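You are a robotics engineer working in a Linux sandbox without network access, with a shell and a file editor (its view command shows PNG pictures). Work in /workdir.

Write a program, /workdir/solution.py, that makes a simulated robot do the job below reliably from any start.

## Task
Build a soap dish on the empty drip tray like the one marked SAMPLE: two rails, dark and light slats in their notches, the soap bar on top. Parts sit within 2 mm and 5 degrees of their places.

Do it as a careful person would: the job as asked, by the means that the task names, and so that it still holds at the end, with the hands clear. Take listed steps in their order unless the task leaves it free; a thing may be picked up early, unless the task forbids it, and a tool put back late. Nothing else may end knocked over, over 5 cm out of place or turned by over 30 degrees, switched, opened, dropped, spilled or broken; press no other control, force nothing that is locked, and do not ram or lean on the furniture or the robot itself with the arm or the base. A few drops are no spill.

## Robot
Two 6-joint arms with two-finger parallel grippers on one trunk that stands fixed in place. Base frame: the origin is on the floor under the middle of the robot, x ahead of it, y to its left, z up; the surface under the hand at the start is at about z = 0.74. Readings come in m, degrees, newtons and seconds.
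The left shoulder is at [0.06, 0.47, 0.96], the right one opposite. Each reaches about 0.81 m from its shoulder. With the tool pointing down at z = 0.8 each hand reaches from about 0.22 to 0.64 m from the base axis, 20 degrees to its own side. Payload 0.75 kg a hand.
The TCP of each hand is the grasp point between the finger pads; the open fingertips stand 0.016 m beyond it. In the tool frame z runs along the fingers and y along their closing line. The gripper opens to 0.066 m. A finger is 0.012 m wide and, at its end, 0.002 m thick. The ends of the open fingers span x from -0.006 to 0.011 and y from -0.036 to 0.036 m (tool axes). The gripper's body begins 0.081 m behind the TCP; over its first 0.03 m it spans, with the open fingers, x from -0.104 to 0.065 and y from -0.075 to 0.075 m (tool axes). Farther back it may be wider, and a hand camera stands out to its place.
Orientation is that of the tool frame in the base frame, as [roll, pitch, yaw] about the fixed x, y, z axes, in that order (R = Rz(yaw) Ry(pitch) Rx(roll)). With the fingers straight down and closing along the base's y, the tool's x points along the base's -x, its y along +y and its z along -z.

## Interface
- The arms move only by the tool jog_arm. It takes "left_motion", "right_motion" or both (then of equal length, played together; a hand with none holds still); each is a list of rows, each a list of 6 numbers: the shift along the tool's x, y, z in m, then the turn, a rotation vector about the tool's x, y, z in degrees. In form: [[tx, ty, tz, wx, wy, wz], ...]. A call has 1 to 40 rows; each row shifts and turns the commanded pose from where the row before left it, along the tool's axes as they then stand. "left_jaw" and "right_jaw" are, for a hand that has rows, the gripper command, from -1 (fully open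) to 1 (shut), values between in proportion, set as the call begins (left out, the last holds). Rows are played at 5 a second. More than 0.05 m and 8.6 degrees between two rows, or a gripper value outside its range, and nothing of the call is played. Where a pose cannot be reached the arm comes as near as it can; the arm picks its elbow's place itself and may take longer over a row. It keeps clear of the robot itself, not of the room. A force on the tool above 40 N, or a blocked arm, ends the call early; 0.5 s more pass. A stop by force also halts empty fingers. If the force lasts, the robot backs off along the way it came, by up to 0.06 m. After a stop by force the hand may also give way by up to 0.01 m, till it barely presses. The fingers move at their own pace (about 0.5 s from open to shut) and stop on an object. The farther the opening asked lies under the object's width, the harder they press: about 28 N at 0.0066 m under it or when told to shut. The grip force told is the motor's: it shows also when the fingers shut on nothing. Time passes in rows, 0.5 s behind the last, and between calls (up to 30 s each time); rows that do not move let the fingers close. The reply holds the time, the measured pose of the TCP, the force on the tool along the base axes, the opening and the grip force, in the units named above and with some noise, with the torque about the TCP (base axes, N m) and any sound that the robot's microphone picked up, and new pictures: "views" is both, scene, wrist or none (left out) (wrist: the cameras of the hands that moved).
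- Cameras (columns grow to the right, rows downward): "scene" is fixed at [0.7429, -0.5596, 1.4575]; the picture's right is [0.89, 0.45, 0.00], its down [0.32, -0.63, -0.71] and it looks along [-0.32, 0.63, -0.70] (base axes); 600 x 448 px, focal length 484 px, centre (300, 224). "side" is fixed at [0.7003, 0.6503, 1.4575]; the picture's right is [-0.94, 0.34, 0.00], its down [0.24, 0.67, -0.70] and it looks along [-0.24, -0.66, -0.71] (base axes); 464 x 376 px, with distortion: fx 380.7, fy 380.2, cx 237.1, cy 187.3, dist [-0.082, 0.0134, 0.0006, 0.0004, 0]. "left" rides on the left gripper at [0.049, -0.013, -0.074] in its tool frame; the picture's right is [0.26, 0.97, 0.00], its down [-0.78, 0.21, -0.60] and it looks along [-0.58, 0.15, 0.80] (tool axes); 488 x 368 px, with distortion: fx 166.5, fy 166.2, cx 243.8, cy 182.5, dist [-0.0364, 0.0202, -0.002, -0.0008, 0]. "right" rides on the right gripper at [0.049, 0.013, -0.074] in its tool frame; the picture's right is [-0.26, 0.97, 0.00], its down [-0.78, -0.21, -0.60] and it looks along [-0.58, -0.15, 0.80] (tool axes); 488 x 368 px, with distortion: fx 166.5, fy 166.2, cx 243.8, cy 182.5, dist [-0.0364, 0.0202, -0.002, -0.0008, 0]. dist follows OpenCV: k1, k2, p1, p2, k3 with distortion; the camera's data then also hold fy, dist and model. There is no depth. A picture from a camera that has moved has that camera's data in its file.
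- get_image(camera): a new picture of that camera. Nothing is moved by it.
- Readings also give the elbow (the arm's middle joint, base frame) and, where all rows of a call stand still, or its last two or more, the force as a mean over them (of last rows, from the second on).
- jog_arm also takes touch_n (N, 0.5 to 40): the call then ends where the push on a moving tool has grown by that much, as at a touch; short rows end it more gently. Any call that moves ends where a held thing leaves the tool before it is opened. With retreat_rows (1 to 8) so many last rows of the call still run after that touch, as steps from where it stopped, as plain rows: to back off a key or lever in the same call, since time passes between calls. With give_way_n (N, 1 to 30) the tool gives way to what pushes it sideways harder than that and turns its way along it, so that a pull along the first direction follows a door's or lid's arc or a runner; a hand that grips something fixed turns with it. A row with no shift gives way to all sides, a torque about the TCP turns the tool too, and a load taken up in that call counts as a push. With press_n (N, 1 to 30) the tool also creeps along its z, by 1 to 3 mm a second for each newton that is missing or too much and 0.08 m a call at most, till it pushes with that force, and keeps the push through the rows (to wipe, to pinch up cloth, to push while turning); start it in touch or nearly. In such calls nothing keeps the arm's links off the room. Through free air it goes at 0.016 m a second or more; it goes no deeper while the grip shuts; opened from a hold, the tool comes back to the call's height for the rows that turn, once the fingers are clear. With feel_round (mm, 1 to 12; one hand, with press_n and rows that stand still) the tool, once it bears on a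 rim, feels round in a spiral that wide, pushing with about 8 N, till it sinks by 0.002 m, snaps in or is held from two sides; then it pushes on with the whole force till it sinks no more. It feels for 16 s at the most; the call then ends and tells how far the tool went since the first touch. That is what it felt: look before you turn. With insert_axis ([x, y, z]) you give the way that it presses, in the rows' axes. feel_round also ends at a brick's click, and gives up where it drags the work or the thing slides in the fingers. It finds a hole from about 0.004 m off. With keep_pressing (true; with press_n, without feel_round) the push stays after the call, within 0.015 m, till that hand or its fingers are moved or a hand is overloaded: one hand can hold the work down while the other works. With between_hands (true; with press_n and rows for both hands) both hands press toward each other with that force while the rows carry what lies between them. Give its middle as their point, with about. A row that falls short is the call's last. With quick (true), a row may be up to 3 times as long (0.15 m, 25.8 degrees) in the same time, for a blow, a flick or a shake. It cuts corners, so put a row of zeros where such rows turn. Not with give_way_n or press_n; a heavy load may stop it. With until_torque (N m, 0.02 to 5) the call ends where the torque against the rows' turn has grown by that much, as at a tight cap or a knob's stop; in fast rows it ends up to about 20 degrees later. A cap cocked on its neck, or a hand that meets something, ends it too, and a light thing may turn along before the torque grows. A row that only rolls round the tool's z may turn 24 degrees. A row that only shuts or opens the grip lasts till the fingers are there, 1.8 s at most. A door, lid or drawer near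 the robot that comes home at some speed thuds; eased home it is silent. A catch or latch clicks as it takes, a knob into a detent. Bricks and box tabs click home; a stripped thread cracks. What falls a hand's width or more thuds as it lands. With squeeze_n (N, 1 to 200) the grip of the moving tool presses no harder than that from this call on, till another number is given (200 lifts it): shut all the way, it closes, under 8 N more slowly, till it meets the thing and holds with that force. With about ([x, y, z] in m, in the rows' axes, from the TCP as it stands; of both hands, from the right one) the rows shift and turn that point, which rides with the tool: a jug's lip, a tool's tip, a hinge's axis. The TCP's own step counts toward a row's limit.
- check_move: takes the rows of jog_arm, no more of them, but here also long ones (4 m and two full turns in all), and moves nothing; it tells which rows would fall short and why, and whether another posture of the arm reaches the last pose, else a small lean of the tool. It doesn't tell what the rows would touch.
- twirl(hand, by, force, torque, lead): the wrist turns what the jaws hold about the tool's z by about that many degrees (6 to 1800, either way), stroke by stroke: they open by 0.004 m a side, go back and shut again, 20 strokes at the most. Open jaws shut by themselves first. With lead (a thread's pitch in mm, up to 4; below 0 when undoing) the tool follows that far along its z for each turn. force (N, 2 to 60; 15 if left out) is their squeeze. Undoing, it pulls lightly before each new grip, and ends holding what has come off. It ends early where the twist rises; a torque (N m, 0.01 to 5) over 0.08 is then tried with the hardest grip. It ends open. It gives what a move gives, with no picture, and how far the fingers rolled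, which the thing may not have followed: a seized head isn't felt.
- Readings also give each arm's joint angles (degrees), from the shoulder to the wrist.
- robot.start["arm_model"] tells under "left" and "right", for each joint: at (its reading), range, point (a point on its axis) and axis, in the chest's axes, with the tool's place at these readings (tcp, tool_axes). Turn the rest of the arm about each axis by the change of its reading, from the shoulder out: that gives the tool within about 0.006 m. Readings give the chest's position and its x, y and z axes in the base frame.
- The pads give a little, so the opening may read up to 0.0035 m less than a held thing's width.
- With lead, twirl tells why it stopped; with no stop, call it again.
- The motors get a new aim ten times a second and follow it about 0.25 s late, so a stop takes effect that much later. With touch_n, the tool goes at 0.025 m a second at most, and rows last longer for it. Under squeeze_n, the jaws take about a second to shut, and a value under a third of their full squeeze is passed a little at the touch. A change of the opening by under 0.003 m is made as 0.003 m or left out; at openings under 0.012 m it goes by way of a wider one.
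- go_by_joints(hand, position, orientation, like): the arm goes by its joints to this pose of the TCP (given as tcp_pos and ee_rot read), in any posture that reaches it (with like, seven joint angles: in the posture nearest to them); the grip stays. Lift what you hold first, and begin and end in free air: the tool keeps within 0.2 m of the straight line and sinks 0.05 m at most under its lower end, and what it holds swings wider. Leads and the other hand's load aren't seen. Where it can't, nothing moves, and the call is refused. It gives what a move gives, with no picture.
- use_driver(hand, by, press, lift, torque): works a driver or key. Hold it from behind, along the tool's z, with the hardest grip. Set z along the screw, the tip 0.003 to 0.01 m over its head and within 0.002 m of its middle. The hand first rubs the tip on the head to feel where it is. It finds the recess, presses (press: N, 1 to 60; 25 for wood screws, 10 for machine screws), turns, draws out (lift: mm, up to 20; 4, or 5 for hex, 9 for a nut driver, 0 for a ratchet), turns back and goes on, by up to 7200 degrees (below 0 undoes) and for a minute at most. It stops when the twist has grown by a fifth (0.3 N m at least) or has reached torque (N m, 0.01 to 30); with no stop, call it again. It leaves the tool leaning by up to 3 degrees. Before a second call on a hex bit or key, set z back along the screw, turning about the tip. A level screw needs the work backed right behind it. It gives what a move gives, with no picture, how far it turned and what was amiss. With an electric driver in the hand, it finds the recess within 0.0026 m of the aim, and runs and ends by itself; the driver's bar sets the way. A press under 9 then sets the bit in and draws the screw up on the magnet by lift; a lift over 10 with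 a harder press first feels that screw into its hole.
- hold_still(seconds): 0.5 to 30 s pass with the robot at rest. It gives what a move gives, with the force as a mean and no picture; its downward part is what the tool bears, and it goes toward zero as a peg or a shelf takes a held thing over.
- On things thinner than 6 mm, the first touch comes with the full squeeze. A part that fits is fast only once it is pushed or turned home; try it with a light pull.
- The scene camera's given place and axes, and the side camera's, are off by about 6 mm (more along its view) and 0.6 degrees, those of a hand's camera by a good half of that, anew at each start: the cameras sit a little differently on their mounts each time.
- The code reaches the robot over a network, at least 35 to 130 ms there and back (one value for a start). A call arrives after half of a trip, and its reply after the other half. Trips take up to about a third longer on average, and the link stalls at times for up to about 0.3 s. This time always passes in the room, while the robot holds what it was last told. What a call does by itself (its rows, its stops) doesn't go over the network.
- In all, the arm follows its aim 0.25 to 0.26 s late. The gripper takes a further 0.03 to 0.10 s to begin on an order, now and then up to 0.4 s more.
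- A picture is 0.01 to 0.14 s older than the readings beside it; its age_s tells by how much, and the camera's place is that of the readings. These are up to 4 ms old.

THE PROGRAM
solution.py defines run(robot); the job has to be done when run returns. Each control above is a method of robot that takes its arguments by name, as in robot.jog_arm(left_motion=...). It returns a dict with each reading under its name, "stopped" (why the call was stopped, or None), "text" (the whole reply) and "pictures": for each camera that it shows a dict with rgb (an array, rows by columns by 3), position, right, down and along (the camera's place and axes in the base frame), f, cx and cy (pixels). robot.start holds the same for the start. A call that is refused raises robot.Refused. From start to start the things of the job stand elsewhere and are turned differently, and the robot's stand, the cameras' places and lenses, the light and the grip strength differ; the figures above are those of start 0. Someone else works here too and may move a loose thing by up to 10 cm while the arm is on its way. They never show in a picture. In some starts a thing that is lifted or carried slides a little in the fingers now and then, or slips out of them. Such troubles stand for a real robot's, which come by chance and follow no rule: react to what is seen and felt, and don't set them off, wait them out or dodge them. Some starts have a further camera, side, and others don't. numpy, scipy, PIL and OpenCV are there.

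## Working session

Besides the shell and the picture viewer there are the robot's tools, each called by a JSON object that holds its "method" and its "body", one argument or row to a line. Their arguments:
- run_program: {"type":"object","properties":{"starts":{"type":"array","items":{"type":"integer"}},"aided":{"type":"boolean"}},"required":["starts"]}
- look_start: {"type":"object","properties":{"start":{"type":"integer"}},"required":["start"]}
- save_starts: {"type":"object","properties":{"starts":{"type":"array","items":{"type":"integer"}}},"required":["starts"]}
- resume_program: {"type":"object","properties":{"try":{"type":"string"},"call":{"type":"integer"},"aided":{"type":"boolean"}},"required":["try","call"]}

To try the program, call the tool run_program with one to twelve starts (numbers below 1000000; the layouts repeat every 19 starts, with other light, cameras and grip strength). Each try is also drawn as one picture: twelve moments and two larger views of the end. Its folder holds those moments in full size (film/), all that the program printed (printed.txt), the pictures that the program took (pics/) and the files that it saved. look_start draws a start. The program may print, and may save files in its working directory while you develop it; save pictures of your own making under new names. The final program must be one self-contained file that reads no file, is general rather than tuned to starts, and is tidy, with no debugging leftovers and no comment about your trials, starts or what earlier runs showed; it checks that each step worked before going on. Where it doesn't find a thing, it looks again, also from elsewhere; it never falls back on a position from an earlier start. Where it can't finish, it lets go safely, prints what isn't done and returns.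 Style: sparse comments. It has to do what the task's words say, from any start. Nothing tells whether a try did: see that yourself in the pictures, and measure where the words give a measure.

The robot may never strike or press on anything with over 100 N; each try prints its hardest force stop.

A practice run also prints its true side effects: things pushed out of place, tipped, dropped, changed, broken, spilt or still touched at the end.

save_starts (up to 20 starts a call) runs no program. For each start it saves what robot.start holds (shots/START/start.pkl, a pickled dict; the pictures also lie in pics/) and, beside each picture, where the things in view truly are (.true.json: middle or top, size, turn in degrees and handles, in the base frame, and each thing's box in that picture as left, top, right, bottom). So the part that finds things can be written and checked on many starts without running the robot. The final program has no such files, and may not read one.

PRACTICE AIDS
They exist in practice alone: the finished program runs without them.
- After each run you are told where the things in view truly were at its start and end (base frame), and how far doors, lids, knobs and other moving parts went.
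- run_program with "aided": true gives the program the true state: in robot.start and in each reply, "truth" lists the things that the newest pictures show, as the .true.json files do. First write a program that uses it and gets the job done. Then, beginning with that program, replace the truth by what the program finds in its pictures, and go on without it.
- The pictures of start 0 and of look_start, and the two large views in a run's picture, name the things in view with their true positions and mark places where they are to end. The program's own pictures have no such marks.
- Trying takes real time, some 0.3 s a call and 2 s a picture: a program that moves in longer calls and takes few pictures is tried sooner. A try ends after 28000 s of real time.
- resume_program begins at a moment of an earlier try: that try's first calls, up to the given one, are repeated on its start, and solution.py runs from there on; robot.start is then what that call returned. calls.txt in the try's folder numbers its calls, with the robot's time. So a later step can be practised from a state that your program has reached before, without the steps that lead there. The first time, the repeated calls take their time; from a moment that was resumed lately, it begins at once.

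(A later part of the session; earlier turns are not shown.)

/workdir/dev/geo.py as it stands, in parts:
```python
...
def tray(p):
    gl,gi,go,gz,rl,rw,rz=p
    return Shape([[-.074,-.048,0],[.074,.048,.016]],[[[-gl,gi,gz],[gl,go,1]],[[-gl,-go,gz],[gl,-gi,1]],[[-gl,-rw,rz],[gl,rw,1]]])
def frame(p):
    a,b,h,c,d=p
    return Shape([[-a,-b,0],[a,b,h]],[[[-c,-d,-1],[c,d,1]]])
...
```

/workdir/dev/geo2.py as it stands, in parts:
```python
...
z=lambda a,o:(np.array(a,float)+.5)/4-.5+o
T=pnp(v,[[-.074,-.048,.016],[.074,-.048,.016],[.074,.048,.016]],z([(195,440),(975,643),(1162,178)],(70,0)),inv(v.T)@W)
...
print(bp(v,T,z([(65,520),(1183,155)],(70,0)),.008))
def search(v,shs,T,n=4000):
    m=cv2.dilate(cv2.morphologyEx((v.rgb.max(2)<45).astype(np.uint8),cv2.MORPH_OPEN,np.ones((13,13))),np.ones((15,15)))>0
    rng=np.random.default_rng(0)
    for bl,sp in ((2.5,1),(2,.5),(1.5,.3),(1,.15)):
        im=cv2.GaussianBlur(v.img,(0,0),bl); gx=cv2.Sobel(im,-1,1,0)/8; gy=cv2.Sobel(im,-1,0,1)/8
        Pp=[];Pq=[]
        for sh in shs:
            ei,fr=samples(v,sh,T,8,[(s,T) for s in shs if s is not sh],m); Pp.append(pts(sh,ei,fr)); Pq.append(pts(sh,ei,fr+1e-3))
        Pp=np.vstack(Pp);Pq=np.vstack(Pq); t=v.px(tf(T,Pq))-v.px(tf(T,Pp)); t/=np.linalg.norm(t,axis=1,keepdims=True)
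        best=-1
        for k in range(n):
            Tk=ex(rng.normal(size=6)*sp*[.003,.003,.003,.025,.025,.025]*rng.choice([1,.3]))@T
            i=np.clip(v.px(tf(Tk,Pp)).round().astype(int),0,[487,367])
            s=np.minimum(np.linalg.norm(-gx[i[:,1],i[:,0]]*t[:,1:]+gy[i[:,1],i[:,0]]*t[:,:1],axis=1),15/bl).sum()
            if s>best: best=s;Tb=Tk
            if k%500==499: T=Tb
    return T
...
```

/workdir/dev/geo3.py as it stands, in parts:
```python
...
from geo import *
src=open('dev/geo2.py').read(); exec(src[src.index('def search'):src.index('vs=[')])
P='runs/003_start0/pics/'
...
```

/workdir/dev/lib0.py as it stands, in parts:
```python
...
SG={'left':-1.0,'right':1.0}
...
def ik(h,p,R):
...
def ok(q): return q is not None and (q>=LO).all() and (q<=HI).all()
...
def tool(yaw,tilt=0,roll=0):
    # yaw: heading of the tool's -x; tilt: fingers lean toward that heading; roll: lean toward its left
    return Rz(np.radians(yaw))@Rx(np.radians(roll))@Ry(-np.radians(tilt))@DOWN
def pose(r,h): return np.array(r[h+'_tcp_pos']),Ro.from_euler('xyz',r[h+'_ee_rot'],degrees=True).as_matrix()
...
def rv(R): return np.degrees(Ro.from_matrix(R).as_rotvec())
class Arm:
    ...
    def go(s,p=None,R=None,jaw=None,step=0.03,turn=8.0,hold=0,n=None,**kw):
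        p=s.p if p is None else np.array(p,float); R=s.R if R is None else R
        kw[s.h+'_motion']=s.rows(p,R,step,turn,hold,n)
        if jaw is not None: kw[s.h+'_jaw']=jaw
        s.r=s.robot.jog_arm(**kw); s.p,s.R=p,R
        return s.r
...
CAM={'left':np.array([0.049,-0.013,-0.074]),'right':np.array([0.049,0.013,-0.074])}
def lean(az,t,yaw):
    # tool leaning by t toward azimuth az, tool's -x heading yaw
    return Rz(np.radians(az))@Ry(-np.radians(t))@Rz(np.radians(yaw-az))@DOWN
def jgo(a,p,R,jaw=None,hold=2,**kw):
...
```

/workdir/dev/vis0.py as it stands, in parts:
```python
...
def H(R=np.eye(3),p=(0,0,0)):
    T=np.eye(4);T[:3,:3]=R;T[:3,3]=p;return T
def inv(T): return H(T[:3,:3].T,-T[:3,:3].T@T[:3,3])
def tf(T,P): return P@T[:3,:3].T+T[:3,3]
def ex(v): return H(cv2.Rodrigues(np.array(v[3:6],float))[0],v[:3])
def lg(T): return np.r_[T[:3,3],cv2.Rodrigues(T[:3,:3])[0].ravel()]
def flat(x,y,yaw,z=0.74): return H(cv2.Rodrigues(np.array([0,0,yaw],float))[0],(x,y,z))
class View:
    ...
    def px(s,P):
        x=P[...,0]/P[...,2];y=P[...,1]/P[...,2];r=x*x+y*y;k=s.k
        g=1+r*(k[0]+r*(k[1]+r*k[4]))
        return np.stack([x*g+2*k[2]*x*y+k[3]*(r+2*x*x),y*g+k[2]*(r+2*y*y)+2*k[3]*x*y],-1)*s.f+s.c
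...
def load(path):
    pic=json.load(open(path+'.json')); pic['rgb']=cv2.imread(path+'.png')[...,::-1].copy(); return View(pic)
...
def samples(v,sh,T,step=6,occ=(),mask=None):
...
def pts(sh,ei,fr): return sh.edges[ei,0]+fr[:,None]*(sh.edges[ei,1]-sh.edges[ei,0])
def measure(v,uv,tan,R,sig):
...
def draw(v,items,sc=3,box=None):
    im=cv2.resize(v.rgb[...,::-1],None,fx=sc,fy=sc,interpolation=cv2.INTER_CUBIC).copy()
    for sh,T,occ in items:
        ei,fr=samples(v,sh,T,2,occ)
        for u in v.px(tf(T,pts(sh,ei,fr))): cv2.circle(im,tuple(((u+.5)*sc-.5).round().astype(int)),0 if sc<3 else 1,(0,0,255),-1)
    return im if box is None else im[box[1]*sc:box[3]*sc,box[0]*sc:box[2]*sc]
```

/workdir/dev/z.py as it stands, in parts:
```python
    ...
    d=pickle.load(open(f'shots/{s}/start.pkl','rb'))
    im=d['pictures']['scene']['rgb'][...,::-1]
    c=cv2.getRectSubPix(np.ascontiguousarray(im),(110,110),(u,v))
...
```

View /workdir/dev/z.png

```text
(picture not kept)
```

```bash
cd /workdir; cat > dev/an3.py <<'E'
import sys; sys.path.insert(0,'dev')
from geo import *
from lib0 import *
src=open('dev/geo2.py').read(); exec(src[src.index('def search'):src.index('vs=[')])
log=pickle.load(open('runs/004_start0/log.pkl','rb'))
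TR=tray([.06486,.02133,.0327,.0068,0,.01627,.00815]); FR=frame([.088,.062,.0068,.0746,.0486])
W=flat(.588,.03,-np.pi/2)
def fit(v,T,sched=(2,1.5,1,1)):
    m=cv2.dilate(cv2.morphologyEx((v.rgb.max(2)<45).astype(np.uint8),cv2.MORPH_OPEN,np.ones((13,13))),np.ones((15,15)))>0
    for sig in sched:
        ei,fr=samples(v,TR,T,4,[(FR,T)],m); P=pts(TR,ei,fr)
        uv=v.px(tf(T,P)); t=v.px(tf(T,pts(TR,ei,fr+1e-3)))-uv; t/=np.linalg.norm(t,axis=1,keepdims=True)
        n,d,g=measure(v,uv,t,int(2*sig+1),sig); u=uv+n*d[:,None]; w=np.clip(g/12,0,1)
        r=least_squares(lambda x:w*((v.px(tf(T@ex(x*1e-3),P))-u)*n).sum(1),np.zeros(6),loss='cauchy',f_scale=sig*.4); T=T@ex(r.x*1e-3)
    return T
v=View(log[0]['pictures']['left']); T=fit(v,search(v,[TR,FR],ex(np.array([-4,8,-3,0,70,-70])*1e-3)@inv(v.T)@W))
cv2.imwrite('dev/z.png',draw(v,[(TR,T,[(FR,T)])],2))
E=inv(v.T)@W@inv(T); print('err',lg(E)*[1e3,1e3,1e3,57.3,57.3,57.3])
p,R=pose(log[0],'left'); X=inv(v.T)@H(R,p)
T0=None; out=[]
for l in log:
    v=View(l['pictures']['left']); T=fit(v,inv(v.T@E)@W); E=inv(v.T)@W@inv(T)
    tr=W@inv(T)@X; rd=v.T@X
    q=ik('left',rd[:3,3],rd[:3,:3])
    if T0 is None: T0=(tr,rd,q,l['cmd'])
    if l['tag']!='start':
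        j=l['tag']
        print(j+1,'cmd %.2f q %.2f'%(np.degrees(l['cmd']-T0[3])[j],np.degrees(q-T0[2])[j]),'read',np.round((rd-T0[1])[:3,3]*1e3,1),'true-read',np.round((tr-T0[0]-rd+T0[1])[:3,3]*1e3,1),np.round(rv(tr[:3,:3]@T0[0][:3,:3].T)-rv(rd[:3,:3]@T0[1][:3,:3].T),1))
E
python3 dev/an3.py
```

```text
err [-6.0577 -5.0116  1.2666 -2.8541  2.7824 -4.6397]
1 cmd 0.08 q 0.05 read [-0.3 -0.6 -0.1] true-read [-0.   0.1  0.2] [-0.   0.1  0. ]
1 cmd 0.16 q 0.07 read [-0.3 -0.7 -0.4] true-read [-0.   0.1 -0.2] [-0.1  0.  -0. ]
1 cmd 0.24 q 0.12 read [-0.7 -1.1 -0.5] true-read [ 0.1  0.1 -0.2] [-0.  0. -0.]
1 cmd 0.32 q 0.29 read [-2.1 -2.  -1.5] true-read [0.4 0.2 0. ] [-0.   0.1 -0. ]
1 cmd 0.40 q 0.46 read [-3.3 -3.5 -1.9] true-read [0.1 0.1 0.2] [-0.1  0.1  0. ]
1 cmd 0.48 q 0.48 read [-3.4 -3.6 -1.9] true-read [0.2 0.2 0.2] [-0.   0.1  0. ]
1 cmd 0.40 q 0.48 read [-3.4 -3.6 -1.9] true-read [0.2 0.1 0.2] [-0.   0.1  0. ]
1 cmd 0.32 q 0.49 read [-3.4 -3.7 -2.1] true-read [0.1 0.3 0.2] [-0.1  0.1 -0. ]
1 cmd 0.24 q 0.49 read [-3.4 -3.7 -2.2] true-read [0.2 0.2 0.3] [-0.   0.1  0. ]
1 cmd 0.16 q 0.43 read [-3.  -3.4 -2.3] true-read [0.2 0.3 0.2] [-0.1  0.1 -0. ]
1 cmd 0.08 q 0.24 read [-1.9 -1.9 -3.3] true-read [ 0.1  0.3 -0. ] [-0.1  0.1 -0. ]
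1 cmd -0.00 q 0.23 read [-1.9 -1.7 -3.5] true-read [0.1 0.2 0. ] [-0.   0.1 -0. ]
1 cmd -0.08 q 0.08 read [-0.8 -0.4 -3.6] true-read [ 0.   0.1 -0.1] [-0.  0.  0.]
1 cmd -0.16 q -0.04 read [ 0.1  0.4 -3.8] true-read [-0.   0.3 -0.1] [-0.1  0.  -0. ]
1 cmd -0.24 q -0.13 read [-0.4  1.9 -4.2] true-read [ 0.1 -0.2 -0.1] [ 0.   0.1 -0. ]
1 cmd -0.32 q -0.16 read [-0.1  2.  -4.1] true-read [ 0.1 -0.2 -0. ] [ 0.   0.1 -0. ]
4 cmd 0.30 q 0.17 read [-0.   2.  -4.1] true-read [ 0.1 -0.1 -0.3] [-0.1  0.  -0. ]
4 cmd 0.60 q 0.51 read [-0.5  1.  -4.5] true-read [ 0.1 -0.  -0. ] [-0.  0. -0.]
4 cmd 0.90 q 0.51 read [-0.5  1.  -4.6] true-read [0.2 0.  0. ] [0. 0. 0.]
4 cmd 1.20 q 1.00 read [-1.5  0.8 -5.6] true-read [ 0.3 -0.   0.4] [-0.   0.1  0. ]
4 cmd 1.50 q 1.11 read [-1.4  1.5 -5.5] true-read [-0.1 -0.6  0.3] [-0.   0.1  0. ]
4 cmd 1.80 q 1.38 read [-1.9  0.5 -5.8] true-read [ 0.  -0.2  0.2] [-0.1  0.  -0. ]
4 cmd 1.50 q 1.53 read [-2.1  0.4 -5.9] true-read [ 0.  -0.3  0.3] [-0.  0.  0.]
4 cmd 1.20 q 1.52 read [-1.  -0.1 -4. ] true-read [-0.2 -0.3  0.3] [-0.   0.1 -0. ]
4 cmd 0.90 q 0.81 read [ 0.3 -0.2 -3.1] true-read [ 0.3 -0.1  0.4] [-0.   0.1 -0. ]
4 cmd 0.60 q 0.81 read [ 0.3 -0.2 -3.4] true-read [ 0.3 -0.   0.4] [-0.   0.1 -0. ]
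4 cmd 0.30 q 0.31 read [ 1.5  0.4 -2.7] true-read [-0.3 -0.2 -0.2] [-0.   0.1 -0. ]
4 cmd -0.00 q 0.01 read [ 2.   0.7 -2.5] true-read [-0.   0.3 -0.1] [-0.   0.1  0. ]
4 cmd -0.30 q -0.03 read [ 2.1  0.8 -2.6] true-read [-0.1  0.3 -0.1] [0. 0. 0.]
4 cmd -0.60 q -0.86 read [ 3.5  1.8 -2. ] true-read [0.2 0.1 0.1] [0.1 0.1 0. ]
4 cmd -0.90 q -0.83 read [ 3.3  1.7 -2.6] true-read [ 0.2  0.2 -0.4] [0. 0. 0.]
4 cmd -1.20 q -0.84 read [ 3.2  1.8 -2.9] true-read [ 0.1  0.2 -0.3] [0. 0. 0.]
5 cmd 0.25 q 0.15 read [ 3.6  3.8 -2.9] true-read [-0.1  0.2 -0.4] [0.1 0.1 0. ]
5 cmd 0.50 q 0.14 read [ 3.5  3.9 -3.2] true-read [-0.   0.2 -0.4] [0.  0.1 0. ]
5 cmd 0.75 q 0.16 read [ 3.5  4.  -3.4] true-read [-0.1  0.3 -0.3] [0.  0.1 0. ]
5 cmd 1.00 q 0.75 read [ 2.2  6.3 -4.7] true-read [-0.1  0.2 -0.6] [ 0.  0. -0.]
5 cmd 1.25 q 1.28 read [ 2.4  7.8 -4.3] true-read [-0.4  0.3 -0.6] [-0.   0.1 -0.1]
5 cmd 1.50 q 1.32 read [ 2.3  8.  -4.4] true-read [-0.3  0.2 -0.7] [-0.   0.  -0.1]
5 cmd 1.25 q 0.94 read [ 2.5  6.8 -4.6] true-read [-0.1  0.3 -0.4] [-0.   0.1 -0.1]
5 cmd 1.00 q 0.92 read [ 2.4  6.9 -4.7] true-read [-0.   0.3 -0.4] [ 0.   0.1 -0.1]
5 cmd 0.75 q 0.75 read [ 3.   5.8 -4. ] true-read [-0.3  0.2 -0.7] [ 0.   0.1 -0. ]
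5 cmd 0.50 q 0.74 read [ 3.   5.7 -4. ] true-read [-0.4  0.1 -0.7] [0.1 0.1 0. ]
5 cmd 0.25 q 0.70 read [ 2.8  5.4 -3.9] true-read [-0.   0.3 -0.4] [ 0.   0.1 -0. ]
5 cmd 0.00 q -0.22 read [ 3.5  3.4 -4.5] true-read [-0.1  0.1 -0.3] [0. 0. 0.]
5 cmd -0.25 q -0.24 read [ 3.5  3.5 -4.6] true-read [-0.1  0.  -0.3] [0. 0. 0.]
5 cmd -0.50 q -0.17 read [ 3.6  2.8 -3.7] true-read [ 0.2  0.3 -0.2] [ 0. -0. -0.]
5 cmd -0.75 q -0.92 read [ 3.4  0.1 -4.3] true-read [0.3 0.5 0. ] [0.  0.1 0.1]
5 cmd -1.00 q -0.91 read [ 3.5  0.2 -4.3] true-read [ 0.2  0.6 -0.1] [-0.   0.1  0. ]
6 cmd 0.30 q -0.05 read [ 3.5  0.2 -4.3] true-read [ 0.2  0.6 -0.2] [-0.  0.  0.]
6 cmd 0.60 q 0.91 read [ 4.2  0.5 -3.9] true-read [ 0.2  0.3 -0.2] [0.  0.1 0.1]
6 cmd 0.90 q 0.90 read [ 4.2  0.5 -4. ] true-read [ 0.2  0.3 -0.2] [0.  0.1 0.1]
6 cmd 1.20 q 0.91 read [ 4.2  0.5 -4.1] true-read [ 0.2  0.3 -0.2] [0.1 0.1 0.1]
6 cmd 1.50 q 1.39 read [ 4.1  0.8 -4.4] true-read [0.3 0.5 0. ] [0.  0.  0.1]
6 cmd 1.80 q 1.86 read [ 3.8  0.6 -4.5] true-read [0.5 0.2 0.1] [0.  0.  0.1]
6 cmd 1.50 q 1.86 read [ 3.9  0.6 -4.5] true-read [0.4 0.2 0. ] [0.  0.  0.1]
6 cmd 1.20 q 0.99 read [ 3.6  0.7 -4.5] true-read [ 0.3  0.3 -0.1] [0.  0.1 0.1]
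6 cmd 0.90 q 0.98 read [ 3.8  0.6 -4.3] true-read [ 0.3  0.2 -0.3] [0.  0.  0.1]
6 cmd 0.60 q 0.83 read [ 3.9 -0.3 -4.5] true-read [0.4 0.4 0.1] [0.1 0.1 0.1]
6 cmd 0.30 q 0.75 read [ 4.8  0.5 -4. ] true-read [0.3 0.2 0. ] [0.  0.1 0.1]
6 cmd -0.00 q 0.27 read [ 4.3  0.9 -4.4] true-read [ 0.2  0.1 -0.1] [0.  0.  0.1]
6 cmd -0.30 q 0.26 read [ 4.3  0.8 -4.3] true-read [ 0.2  0.2 -0.1] [-0.   0.   0.1]
6 cmd -0.60 q -0.45 read [ 4.2  0.7 -4.5] true-read [-0.   0.4 -0.1] [-0.  0.  0.]
6 cmd -0.90 q -0.45 read [ 4.3 -0.  -4.6] true-read [0.  0.4 0. ] [-0.  0.  0.]
6 cmd -1.20 q -1.05 read [ 4.3  0.1 -4.7] true-read [-0.1  0.3 -0.2] [-0.1 -0.   0. ]
3 cmd 0.20 q 0.10 read [ 3.6  0.6 -5.7] true-read [ 0.   0.3 -0.4] [-0.1 -0.1  0. ]
3 cmd 0.40 q 0.19 read [ 3.1  1.2 -6.7] true-read [ 0.   0.7 -0.1] [-0.1  0.  -0. ]
3 cmd 0.60 q 0.77 read [ 1.9  3.2 -9.4] true-read [ 0.   0.4 -0.5] [-0.1 -0.1  0. ]
3 cmd 0.80 q 0.81 read [  1.9   3.4 -10.2] true-read [ 0.   0.5 -0.3] [-0.2 -0.1  0. ]
3 cmd 1.00 q 0.95 read [  1.6   4.7 -10.6] true-read [-0.2  0.4 -0.4] [-0.1  0.   0. ]
3 cmd 1.20 q 1.53 read [  0.    6.  -14.1] true-read [-0.1  0.6 -0.1] [-0.  -0.   0.1]
3 cmd 1.00 q 1.52 read [  0.    6.  -14.1] true-read [-0.1  0.8 -0.2] [-0.1  0.   0. ]
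3 cmd 0.80 q 1.42 read [  0.    6.4 -13.4] true-read [-0.2  0.4 -0.4] [-0.   0.   0.1]
3 cmd 0.60 q 1.42 read [ -0.2   6.  -13.4] true-read [-0.2  0.5 -0.3] [-0.1  0.   0. ]
3 cmd 0.40 q 1.10 read [  0.7   5.  -12. ] true-read [-0.3  0.6 -0.4] [-0.1  0.  -0. ]
3 cmd 0.20 q 0.68 read [ 1.7  3.  -9.6] true-read [-0.1  0.7 -0.3] [-0.1 -0.1  0. ]
3 cmd -0.00 q 0.10 read [ 3.2  1.5 -6.2] true-read [-0.2  0.3 -0.3] [-0.  0.  0.]
3 cmd -0.20 q 0.11 read [ 3.2  1.5 -6.2] true-read [-0.1  0.4 -0.1] [-0.1  0.1 -0. ]
3 cmd -0.40 q -0.38 read [ 4.5 -0.4 -3. ] true-read [ 0.2  0.2 -0.2] [-0.  0. -0.]
3 cmd -0.60 q -0.63 read [ 5.2 -1.3 -2.3] true-read [0.2 0.6 0.2] [-0.1  0.1 -0. ]
3 cmd -0.80 q -0.75 read [ 7.2 -1.9 -0. ] true-read [ 0.3  0.7 -0.4] [-0.1  0.1 -0. ]
2 cmd -0.30 q 0.71 read [ 6.9 -1.4 -0.4] true-read [ 0.4  0.6 -0.1] [-0.1  0.1 -0. ]
2 cmd -0.60 q 0.71 read [ 6.9 -1.5 -0.2] true-read [ 0.4  0.5 -0.2] [-0.1  0.1  0. ]
2 cmd -0.90 q 0.71 read [ 6.8 -1.7 -0.1] true-read [0.4 0.6 0. ] [-0.1  0.2 -0. ]
2 cmd -1.20 q 0.69 read [ 6.6 -1.8  0.3] true-read [ 0.3  0.5 -0.1] [-0.1  0.1 -0. ]
2 cmd -1.50 q 0.68 read [ 7.2 -2.   1.1] true-read [ 0.3  0.7 -0.2] [-0.1  0.1 -0. ]
2 cmd -1.80 q 0.67 read [ 7.9 -2.2  3.1] true-read [-0.   0.5 -0.2] [-0.1  0.1 -0. ]
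2 cmd -2.10 q 0.42 read [ 7.8 -3.2  4.1] true-read [0.3 0.6 0. ] [-0.   0.1  0. ]
2 cmd -1.80 q 0.34 read [ 7.4 -3.9  4.2] true-read [ 0.6  0.6 -0.2] [-0.   0.2  0. ]
2 cmd -1.50 q 0.37 read [ 7.7 -3.8  4.2] true-read [0.5 0.7 0.1] [-0.1  0.1  0. ]
2 cmd -1.20 q 0.31 read [ 7.  -2.9  3.9] true-read [ 0.3  0.5 -0.1] [-0.   0.1 -0. ]
2 cmd -0.90 q 0.30 read [ 6.9 -3.1  4.1] true-read [ 0.3  0.5 -0.2] [-0.   0.1  0. ]
2 cmd -0.60 q 0.31 read [ 7.1 -3.2  4.2] true-read [ 0.3  0.5 -0.2] [-0.   0.1 -0. ]
2 cmd -0.30 q 0.31 read [ 7.2 -3.1  4.1] true-read [ 0.2  0.6 -0.2] [-0.1  0.1 -0. ]
2 cmd 0.00 q 0.33 read [ 7.1 -2.7  4. ] true-read [ 0.2  0.6 -0.2] [-0.   0.1 -0. ]
2 cmd 0.30 q 0.29 read [ 7.3 -2.5  3.7] true-read [ 0.4  0.4 -0.1] [-0.   0.1 -0. ]
2 cmd 0.60 q 0.31 read [ 7.2 -2.4  3.1] true-read [ 0.3  0.5 -0.2] [-0.1  0.  -0. ]
```

View /workdir/dev/z.png

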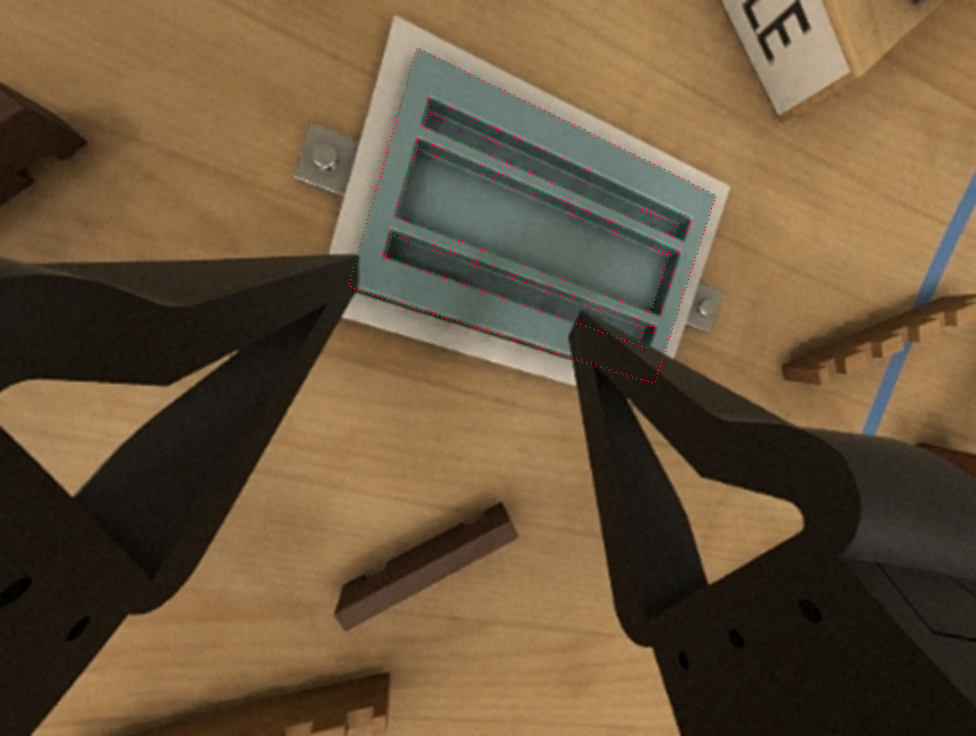

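```bash
cd /workdir
cat > dev/an3b.py <<'E'
import sys; sys.path.insert(0,'dev')
from vis0 import *
from lib0 import *
log=pickle.load(open('runs/004_start0/log.pkl','rb'))
v=View(log[0]['pictures']['left']);p,R=pose(log[0],'left'); X=inv(v.T)@H(R,p)
import matplotlib; matplotlib.use('Agg')
E
python3 dev/an3b.py 2>&1 | tail -1; cat > dev/plot.py <<'E'
import cv2,numpy as np
def plot(panels,fn='dev/z.png',W=1300,Hh=130):
    out=[]
    for name,series in panels:
        im=np.full((Hh,W,3),255,np.uint8); a=np.concatenate([np.ravel(s) for s in series]); lo,hi=np.nanmin(a),np.nanmax(a)+1e-9
        for s,c in zip(series,[(200,0,0),(0,0,220),(0,150,0),(0,0,0)]):
            P=np.c_[np.linspace(10,W-10,len(s)),Hh-8-(np.array(s)-lo)/(hi-lo)*(Hh-16)].astype(np.int32)
            cv2.polylines(im,[P],False,c,1,cv2.LINE_AA)
            for p in P: cv2.circle(im,tuple(p),2,c,-1)
        cv2.putText(im,f'{name} [{lo:.2f},{hi:.2f}]',(5,14),0,.45,(0,0,0)); im[-1]=0; out.append(im)
    cv2.imwrite(fn,np.vstack(out))
E
sed -i '$d' dev/an3b.py; cat >> dev/an3b.py <<'E'
from plot import plot
Q=[];C=[]
for l in log:
    rd=View(l['pictures']['left']).T@X; Q.append(np.degrees(ik('left',rd[:3,3],rd[:3,:3]))); C.append(np.degrees(l['cmd']))
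Q=np.array(Q);C=np.array(C)
plot([(f'J{j+1}',[C[:,j],Q[:,j]]) for j in range(6)])
E
python3 dev/an3b.py
```

```text
ModuleNotFoundError: No module named 'matplotlib'
```

View /workdir/dev/z.png

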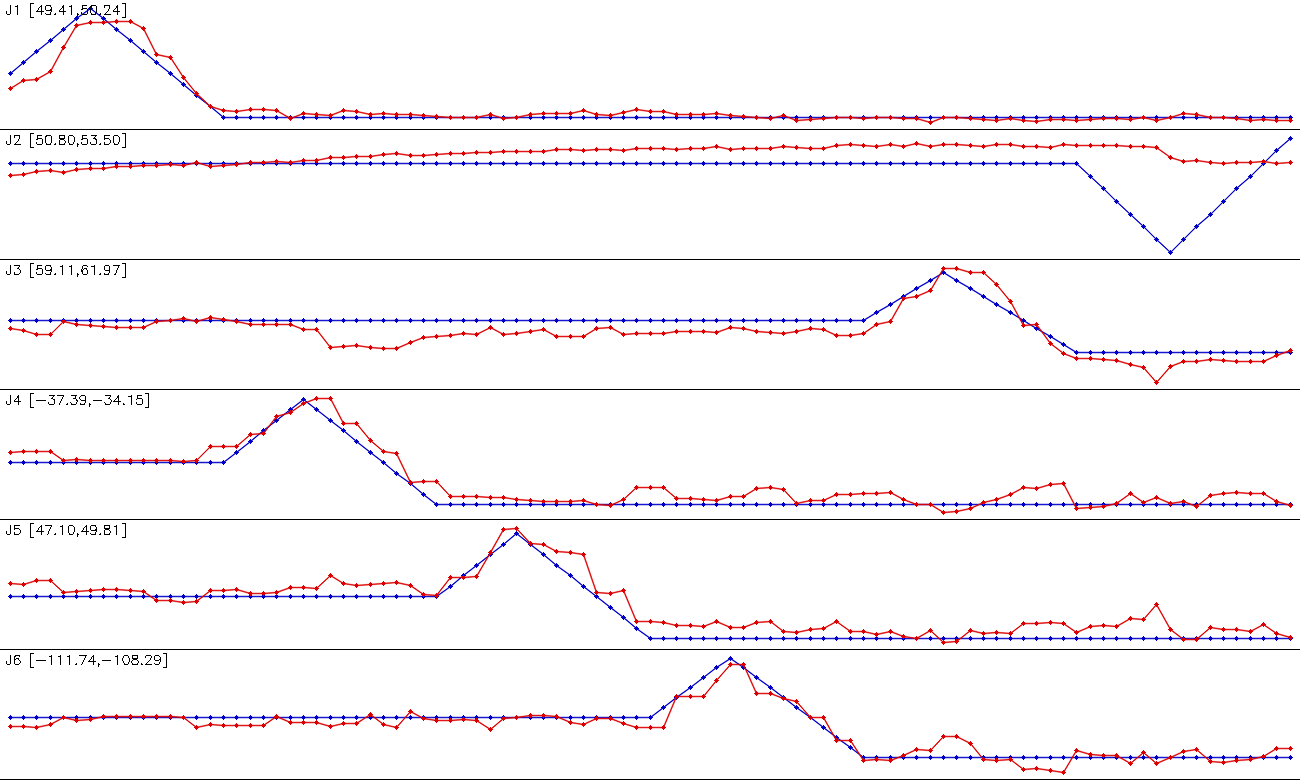

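```bash
cd /workdir; cat > dev/e4.py <<'E'
def run(robot):
    A={h:Arm(robot,h) for h in ('left','right')}; log=[]
    T=np.array([x['centre'] for x in robot.start['truth'] if x['name']=='drip tray'][0])
    rng=np.random.default_rng(1)
    park=lambda h:jgo(A[h],[0.28,-0.42*SG[h],1.02],tool(0),jaw=-1)
    park('right')
    for h in ('left','right'):
        a=A[h]; s=-SG[h]
        def rec(tag): log.append(dict(tag=tag,h=h,T=T,cmd=ik(h,a.p,a.R),**{k:v for k,v in a.r.items() if k not in('text','truth')}))
        jgo(a,[0.40,s*0.12,0.90],tool(0,-30),views='wrist'); rec('gap')
        for j in (-.5,0,.4,.7,1): a.go(jaw=j,hold=3,views='wrist'); rec('gap')
        a.go(jaw=-1)
        poses=[]
        while len(poses)<22:
            p=rng.uniform([0.32,-0.12,0.82],[0.62,0.3,0.95])*[1,s,1]
            R=lean(rng.uniform(-120,120),rng.uniform(0,40),rng.uniform(-180,180))
            d=R.T@(T-p-R@CAM[h]); D=np.linalg.norm(d); q=ik(h,p,R)
            if not ok(q) or D>0.27 or d[2]/D<0.9 or d[0]/D>0.0 or d[0]/D<-0.35 or q[4]<0.4 or abs(q[5])>2.9 or q[1]>1.15: continue
            poses.append((q[5],p,R))
        for _,p,R in sorted(poses,key=lambda x:-x[0]):
            jgo(a,p,R,views='wrist'); rec('tray')
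        jgo(a,[0.40,s*0.2,0.98],tool(0)); park(h)
    pickle.dump(log,open('log.pkl','wb'))
E
cat dev/lib0.py dev/e4.py > solution.py
```

```text
(no output)
```

{"method": "run_program", "body": {
  "starts": [0,1,2],
  "aided": true
}}

```text
start 0: the program ran to its end; ended at 209 s after 65 calls; force stops 0; side effects: none; picture: runs/005_start0/film.png
truly, at the start (base frame, m): notched rail middle [0.331, 0.098, 0.75], turned -72.0 degrees; notched rail middle [0.608, -0.191, 0.75], turned -53.0 degrees; dark slat middle [0.439, -0.175, 0.749], turned -52.0 degrees; light slat middle [0.7, 0.274, 0.749], turned -101.0 degrees; dark slat middle [0.425, 0.038, 0.749], turned -49.0 degrees; light slat middle [0.687, 0.174, 0.749], turned 15.0 degrees; dark slat middle [0.526, 0.232, 0.749], turned -30.0 degrees; spearmint soap bar middle [0.388, 0.244, 0.752], turned 6.0 degrees; rosemary scent bottle middle [0.448, -0.305, 0.788], turned -87.0 degrees; spearmint scent bottle middle [0.538, -0.285, 0.788], turned -86.0 degrees; drip tray middle [0.588, 0.03, 0.748], turned -90.0 degrees; eucalyptus scent bottle middle [0.633, -0.315, 0.788], turned -96.0 degrees
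truly, at the end (base frame, m): notched rail middle [0.331, 0.098, 0.75], turned -72.0 degrees; notched rail middle [0.608, -0.191, 0.75], turned -53.0 degrees; dark slat middle [0.439, -0.175, 0.749], turned -52.0 degrees; light slat middle [0.7, 0.274, 0.749], turned -101.0 degrees; dark slat middle [0.425, 0.038, 0.749], turned -49.0 degrees; light slat middle [0.687, 0.174, 0.749], turned 15.0 degrees; dark slat middle [0.526, 0.232, 0.749], turned -30.0 degrees; spearmint soap bar middle [0.388, 0.244, 0.752], turned 6.0 degrees; rosemary scent bottle middle [0.448, -0.305, 0.788], turned -87.0 degrees; spearmint scent bottle middle [0.538, -0.285, 0.788], turned -86.0 degrees; eucalyptus scent bottle middle [0.633, -0.315, 0.788], turned -96.0 degrees

start 1: the program ran to its end; ended at 201 s after 65 calls; force stops 0; side effects: none; picture: runs/005_start1/film.png
truly, at the start (base frame, m): notched rail middle [0.319, 0.049, 0.75], turned 111.0 degrees; notched rail middle [0.595, -0.181, 0.75], turned -172.0 degrees; dark slat middle [0.351, 0.218, 0.749], turned -147.0 degrees; light slat middle [0.443, 0.03, 0.749], turned -122.0 degrees; dark slat middle [0.588, 0.162, 0.749], turned -107.0 degrees; light slat middle [0.459, 0.203, 0.749], turned 128.0 degrees; dark slat middle [0.368, -0.198, 0.749], turned -75.0 degrees; spearmint soap bar middle [0.416, -0.097, 0.752], turned 15.0 degrees; rosemary scent bottle middle [0.448, -0.355, 0.788], turned -87.0 degrees; spearmint scent bottle middle [0.538, -0.335, 0.788], turned -86.0 degrees; drip tray middle [0.588, -0.02, 0.748], turned -90.0 degrees; eucalyptus scent bottle middle [0.633, -0.365, 0.788], turned -96.0 degrees
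truly, at the end (base frame, m): notched rail middle [0.319, 0.049, 0.75], turned 111.0 degrees; notched rail middle [0.595, -0.181, 0.75], turned -172.0 degrees; dark slat middle [0.351, 0.218, 0.749], turned -147.0 degrees; light slat middle [0.443, 0.03, 0.749], turned -122.0 degrees; dark slat middle [0.588, 0.162, 0.749], turned -107.0 degrees; light slat middle [0.459, 0.203, 0.749], turned 128.0 degrees; dark slat middle [0.368, -0.198, 0.749], turned -75.0 degrees; spearmint soap bar middle [0.416, -0.097, 0.752], turned 15.0 degrees; rosemary scent bottle middle [0.448, -0.355, 0.788], turned -87.0 degrees; spearmint scent bottle middle [0.538, -0.335, 0.788], turned -86.0 degrees; eucalyptus scent bottle middle [0.633, -0.365, 0.788], turned -96.0 degrees

start 2: the program ran to its end; ended at 203 s after 65 calls; force stops 0; side effects: none; picture: runs/005_start2/film.png
truly, at the start (base frame, m): notched rail middle [0.323, -0.141, 0.75], turned -171.0 degrees; notched rail middle [0.412, -0.275, 0.75], turned 36.0 degrees; dark slat middle [0.379, 0.148, 0.749], turned -60.0 degrees; light slat middle [0.732, 0.199, 0.749], turned -61.0 degrees; dark slat middle [0.349, 0.036, 0.749], turned -80.0 degrees; light slat middle [0.651, 0.166, 0.749], turned -115.0 degrees; dark slat middle [0.404, 0.25, 0.749], turned -25.0 degrees; spearmint soap bar middle [0.475, 0.142, 0.752], turned -13.0 degrees; rosemary scent bottle middle [0.448, -0.355, 0.788], turned -87.0 degrees; drip tray middle [0.588, -0.02, 0.748], turned -90.0 degrees; spearmint scent bottle middle [0.538, -0.335, 0.788], turned -86.0 degrees; eucalyptus scent bottle middle [0.633, -0.365, 0.788], turned -96.0 degrees
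truly, at the end (base frame, m): notched rail middle [0.323, -0.141, 0.75], turned -171.0 degrees; notched rail middle [0.412, -0.275, 0.75], turned 36.0 degrees; dark slat middle [0.379, 0.148, 0.749], turned -60.0 degrees; light slat middle [0.732, 0.199, 0.749], turned -61.0 degrees; dark slat middle [0.349, 0.036, 0.749], turned -80.0 degrees; light slat middle [0.651, 0.166, 0.749], turned -115.0 degrees; dark slat middle [0.404, 0.25, 0.749], turned -25.0 degrees; spearmint soap bar middle [0.475, 0.142, 0.752], turned -13.0 degrees; rosemary scent bottle middle [0.448, -0.355, 0.788], turned -87.0 degrees; spearmint scent bottle middle [0.538, -0.335, 0.788], turned -86.0 degrees; eucalyptus scent bottle middle [0.633, -0.365, 0.788], turned -96.0 degrees
```

```bash
cd /workdir; python3 - <<'E'
import pickle,cv2,numpy as np
l=pickle.load(open('runs/005_start0/log.pkl','rb'))
g=[x for x in l if x['tag']=='gap' and x['h']=='left']
print([x['left_finger_gap'] for x in g])
ims=[]
for x in (g[0],g[2],g[4],g[5]):
    im=x['pictures']['left']['rgb'][100:368,60:440,::-1]
    im=cv2.resize(im,None,fx=2,fy=2,interpolation=cv2.INTER_CUBIC)
    ims.append((255*np.clip(im/170.,0,1)**0.55).astype(np.uint8))
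cv2.imwrite('dev/z.png',np.vstack([np.hstack(ims[:2]),np.hstack(ims[2:])]))
E
```

```text
[0.0661, 0.0502, 0.0331, 0.0201, 0.0099, 0.0]
```

View /workdir/dev/z.png

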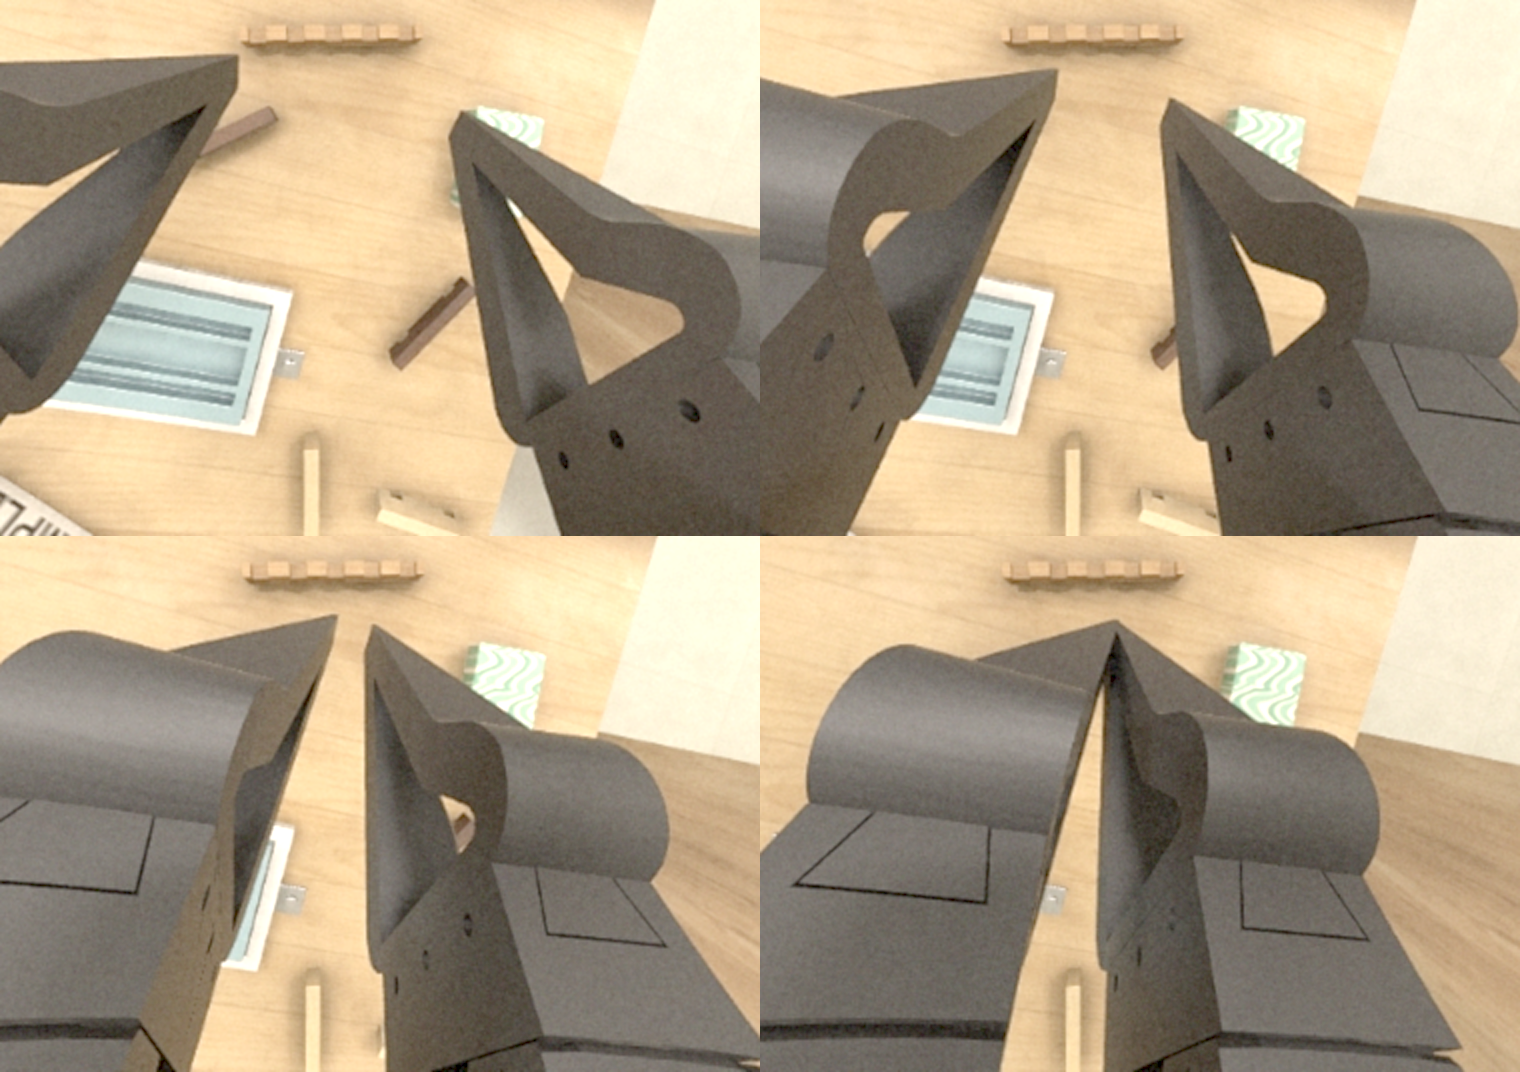

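```bash
cd /workdir; cat > dev/fing.py <<'E'
import sys; sys.path.insert(0,'dev')
from vis0 import *
from lib0 import *
from scipy.optimize import least_squares
l=pickle.load(open('runs/005_start0/log.pkl','rb'))
g=[x for x in l if x['tag']=='gap' and x['h']=='left']
v=View(g[0]['pictures']['left'])
M={}
for h in ('left','right'):
    Ms=[inv(H(*pose(x,h)[::-1]))@View(x['pictures'][h]).T for x in l if x['h']==h]
    m=np.mean(Ms,0); u,_,w=np.linalg.svd(m[:3,:3]); M[h]=H(u@w,m[:3,3]); print(h,M[h][:3].round(4).tolist())
z=lambda u,w:(np.array([u,w])+.5)/2-.5+[60,100]
obs={'A':[(.0661,1,465,111),(.0661,-1,237,56),(.0331,1,411,98),(.0331,-1,297,69),(.0099,1,373,90),(.0099,-1,336,79)],
'B':[(.0661,1,451,135),(.0661,-1,237,88),(.0331,1,402,125),(.0331,-1,295,100),(.0099,1,365,118),(.0099,-1,333,108)],
'C':[(.0661,1,497,425),(.0661,-1,55,392),(.0331,1,423,420),(.0331,-1,158,405),(.0099,1,367,415),(.0099,-1,232,410)],
'E':[(.0661,1,472,162),(.0661,-1,207,102),(.0331,1,417,150),(.0331,-1,275,118),(.0099,1,374,140)],
'F':[(.0661,1,527,418),(.0661,-1,33,377),(.0331,1,443,412),(.0331,-1,155,385),(.0099,1,385,405)],
'G':[(.0661,1,597,220),(.0661,-1,60,105),(.0331,1,500,200),(.0331,-1,193,138),(.0099,1,432,185),(.0099,-1,285,155)],
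'K':[(.0661,1,712,360),(.0331,1,592,340),(.0099,1,488,322),(.0331,-1,67,260),(.0099,-1,215,287),(0,1,436,318)],
'Ko':[(.0099,1,663,340),(0,1,612,338),(0,-1,48,267),(.0331,1,748,355)],
'Kt':[(.0099,1,600,205),(0,1,550,195),(0,-1,150,110),(.0099,-1,85,96),(.0331,1,680,222)]}
def res(x):
    C=inv(H(p=x[:3])@M['left']); r=[x[[0,2]]*1e4]
    for i,o in enumerate(obs.values()):
        for gap,s,u,w in o:
            P=x[3+3*i:6+3*i]+[0,gap/2,0]; r.append(v.px(tf(C,P*[1,s,1]))-z(u,w))
    return np.concatenate(r)
r=least_squares(res,np.zeros(3+3*len(obs))+np.r_[0,0,0,[0,0,-.02]*len(obs)],loss='soft_l1')
print(r.x[:3]*1e3,np.abs(r.fun).mean())
for i,k in enumerate(obs): print(k,r.x[3+3*i:6+3*i]*1e3)
E
python3 dev/fing.py
```

```text
left [[0.2563, -0.7759, -0.5764, 0.0486], [0.9666, 0.2056, 0.153, -0.0127], [-0.0002, -0.5964, 0.8027, -0.0741]]
right [[-0.2558, -0.7759, -0.5766, 0.0487], [0.9667, -0.2053, -0.1527, 0.0128], [0.0001, -0.5965, 0.8026, -0.0743]]
[-0.      6.2052 -0.    ] 0.9522535279620488
A [10.4961  0.6311 17.106 ]
B [ 1.6968 -0.0071 15.8667]
C [-25.5849   7.7511 -52.6866]
E [3.8191 2.2467 0.0733]
F [-14.5568   7.0325 -54.005 ]
G [ 20.7593   5.8582 -36.9112]
K [ 20.8533   7.8515 -57.5798]
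Ko [ 23.6685  24.186  -58.7865]
Kt [ 28.8219  23.4971 -44.7234]
```

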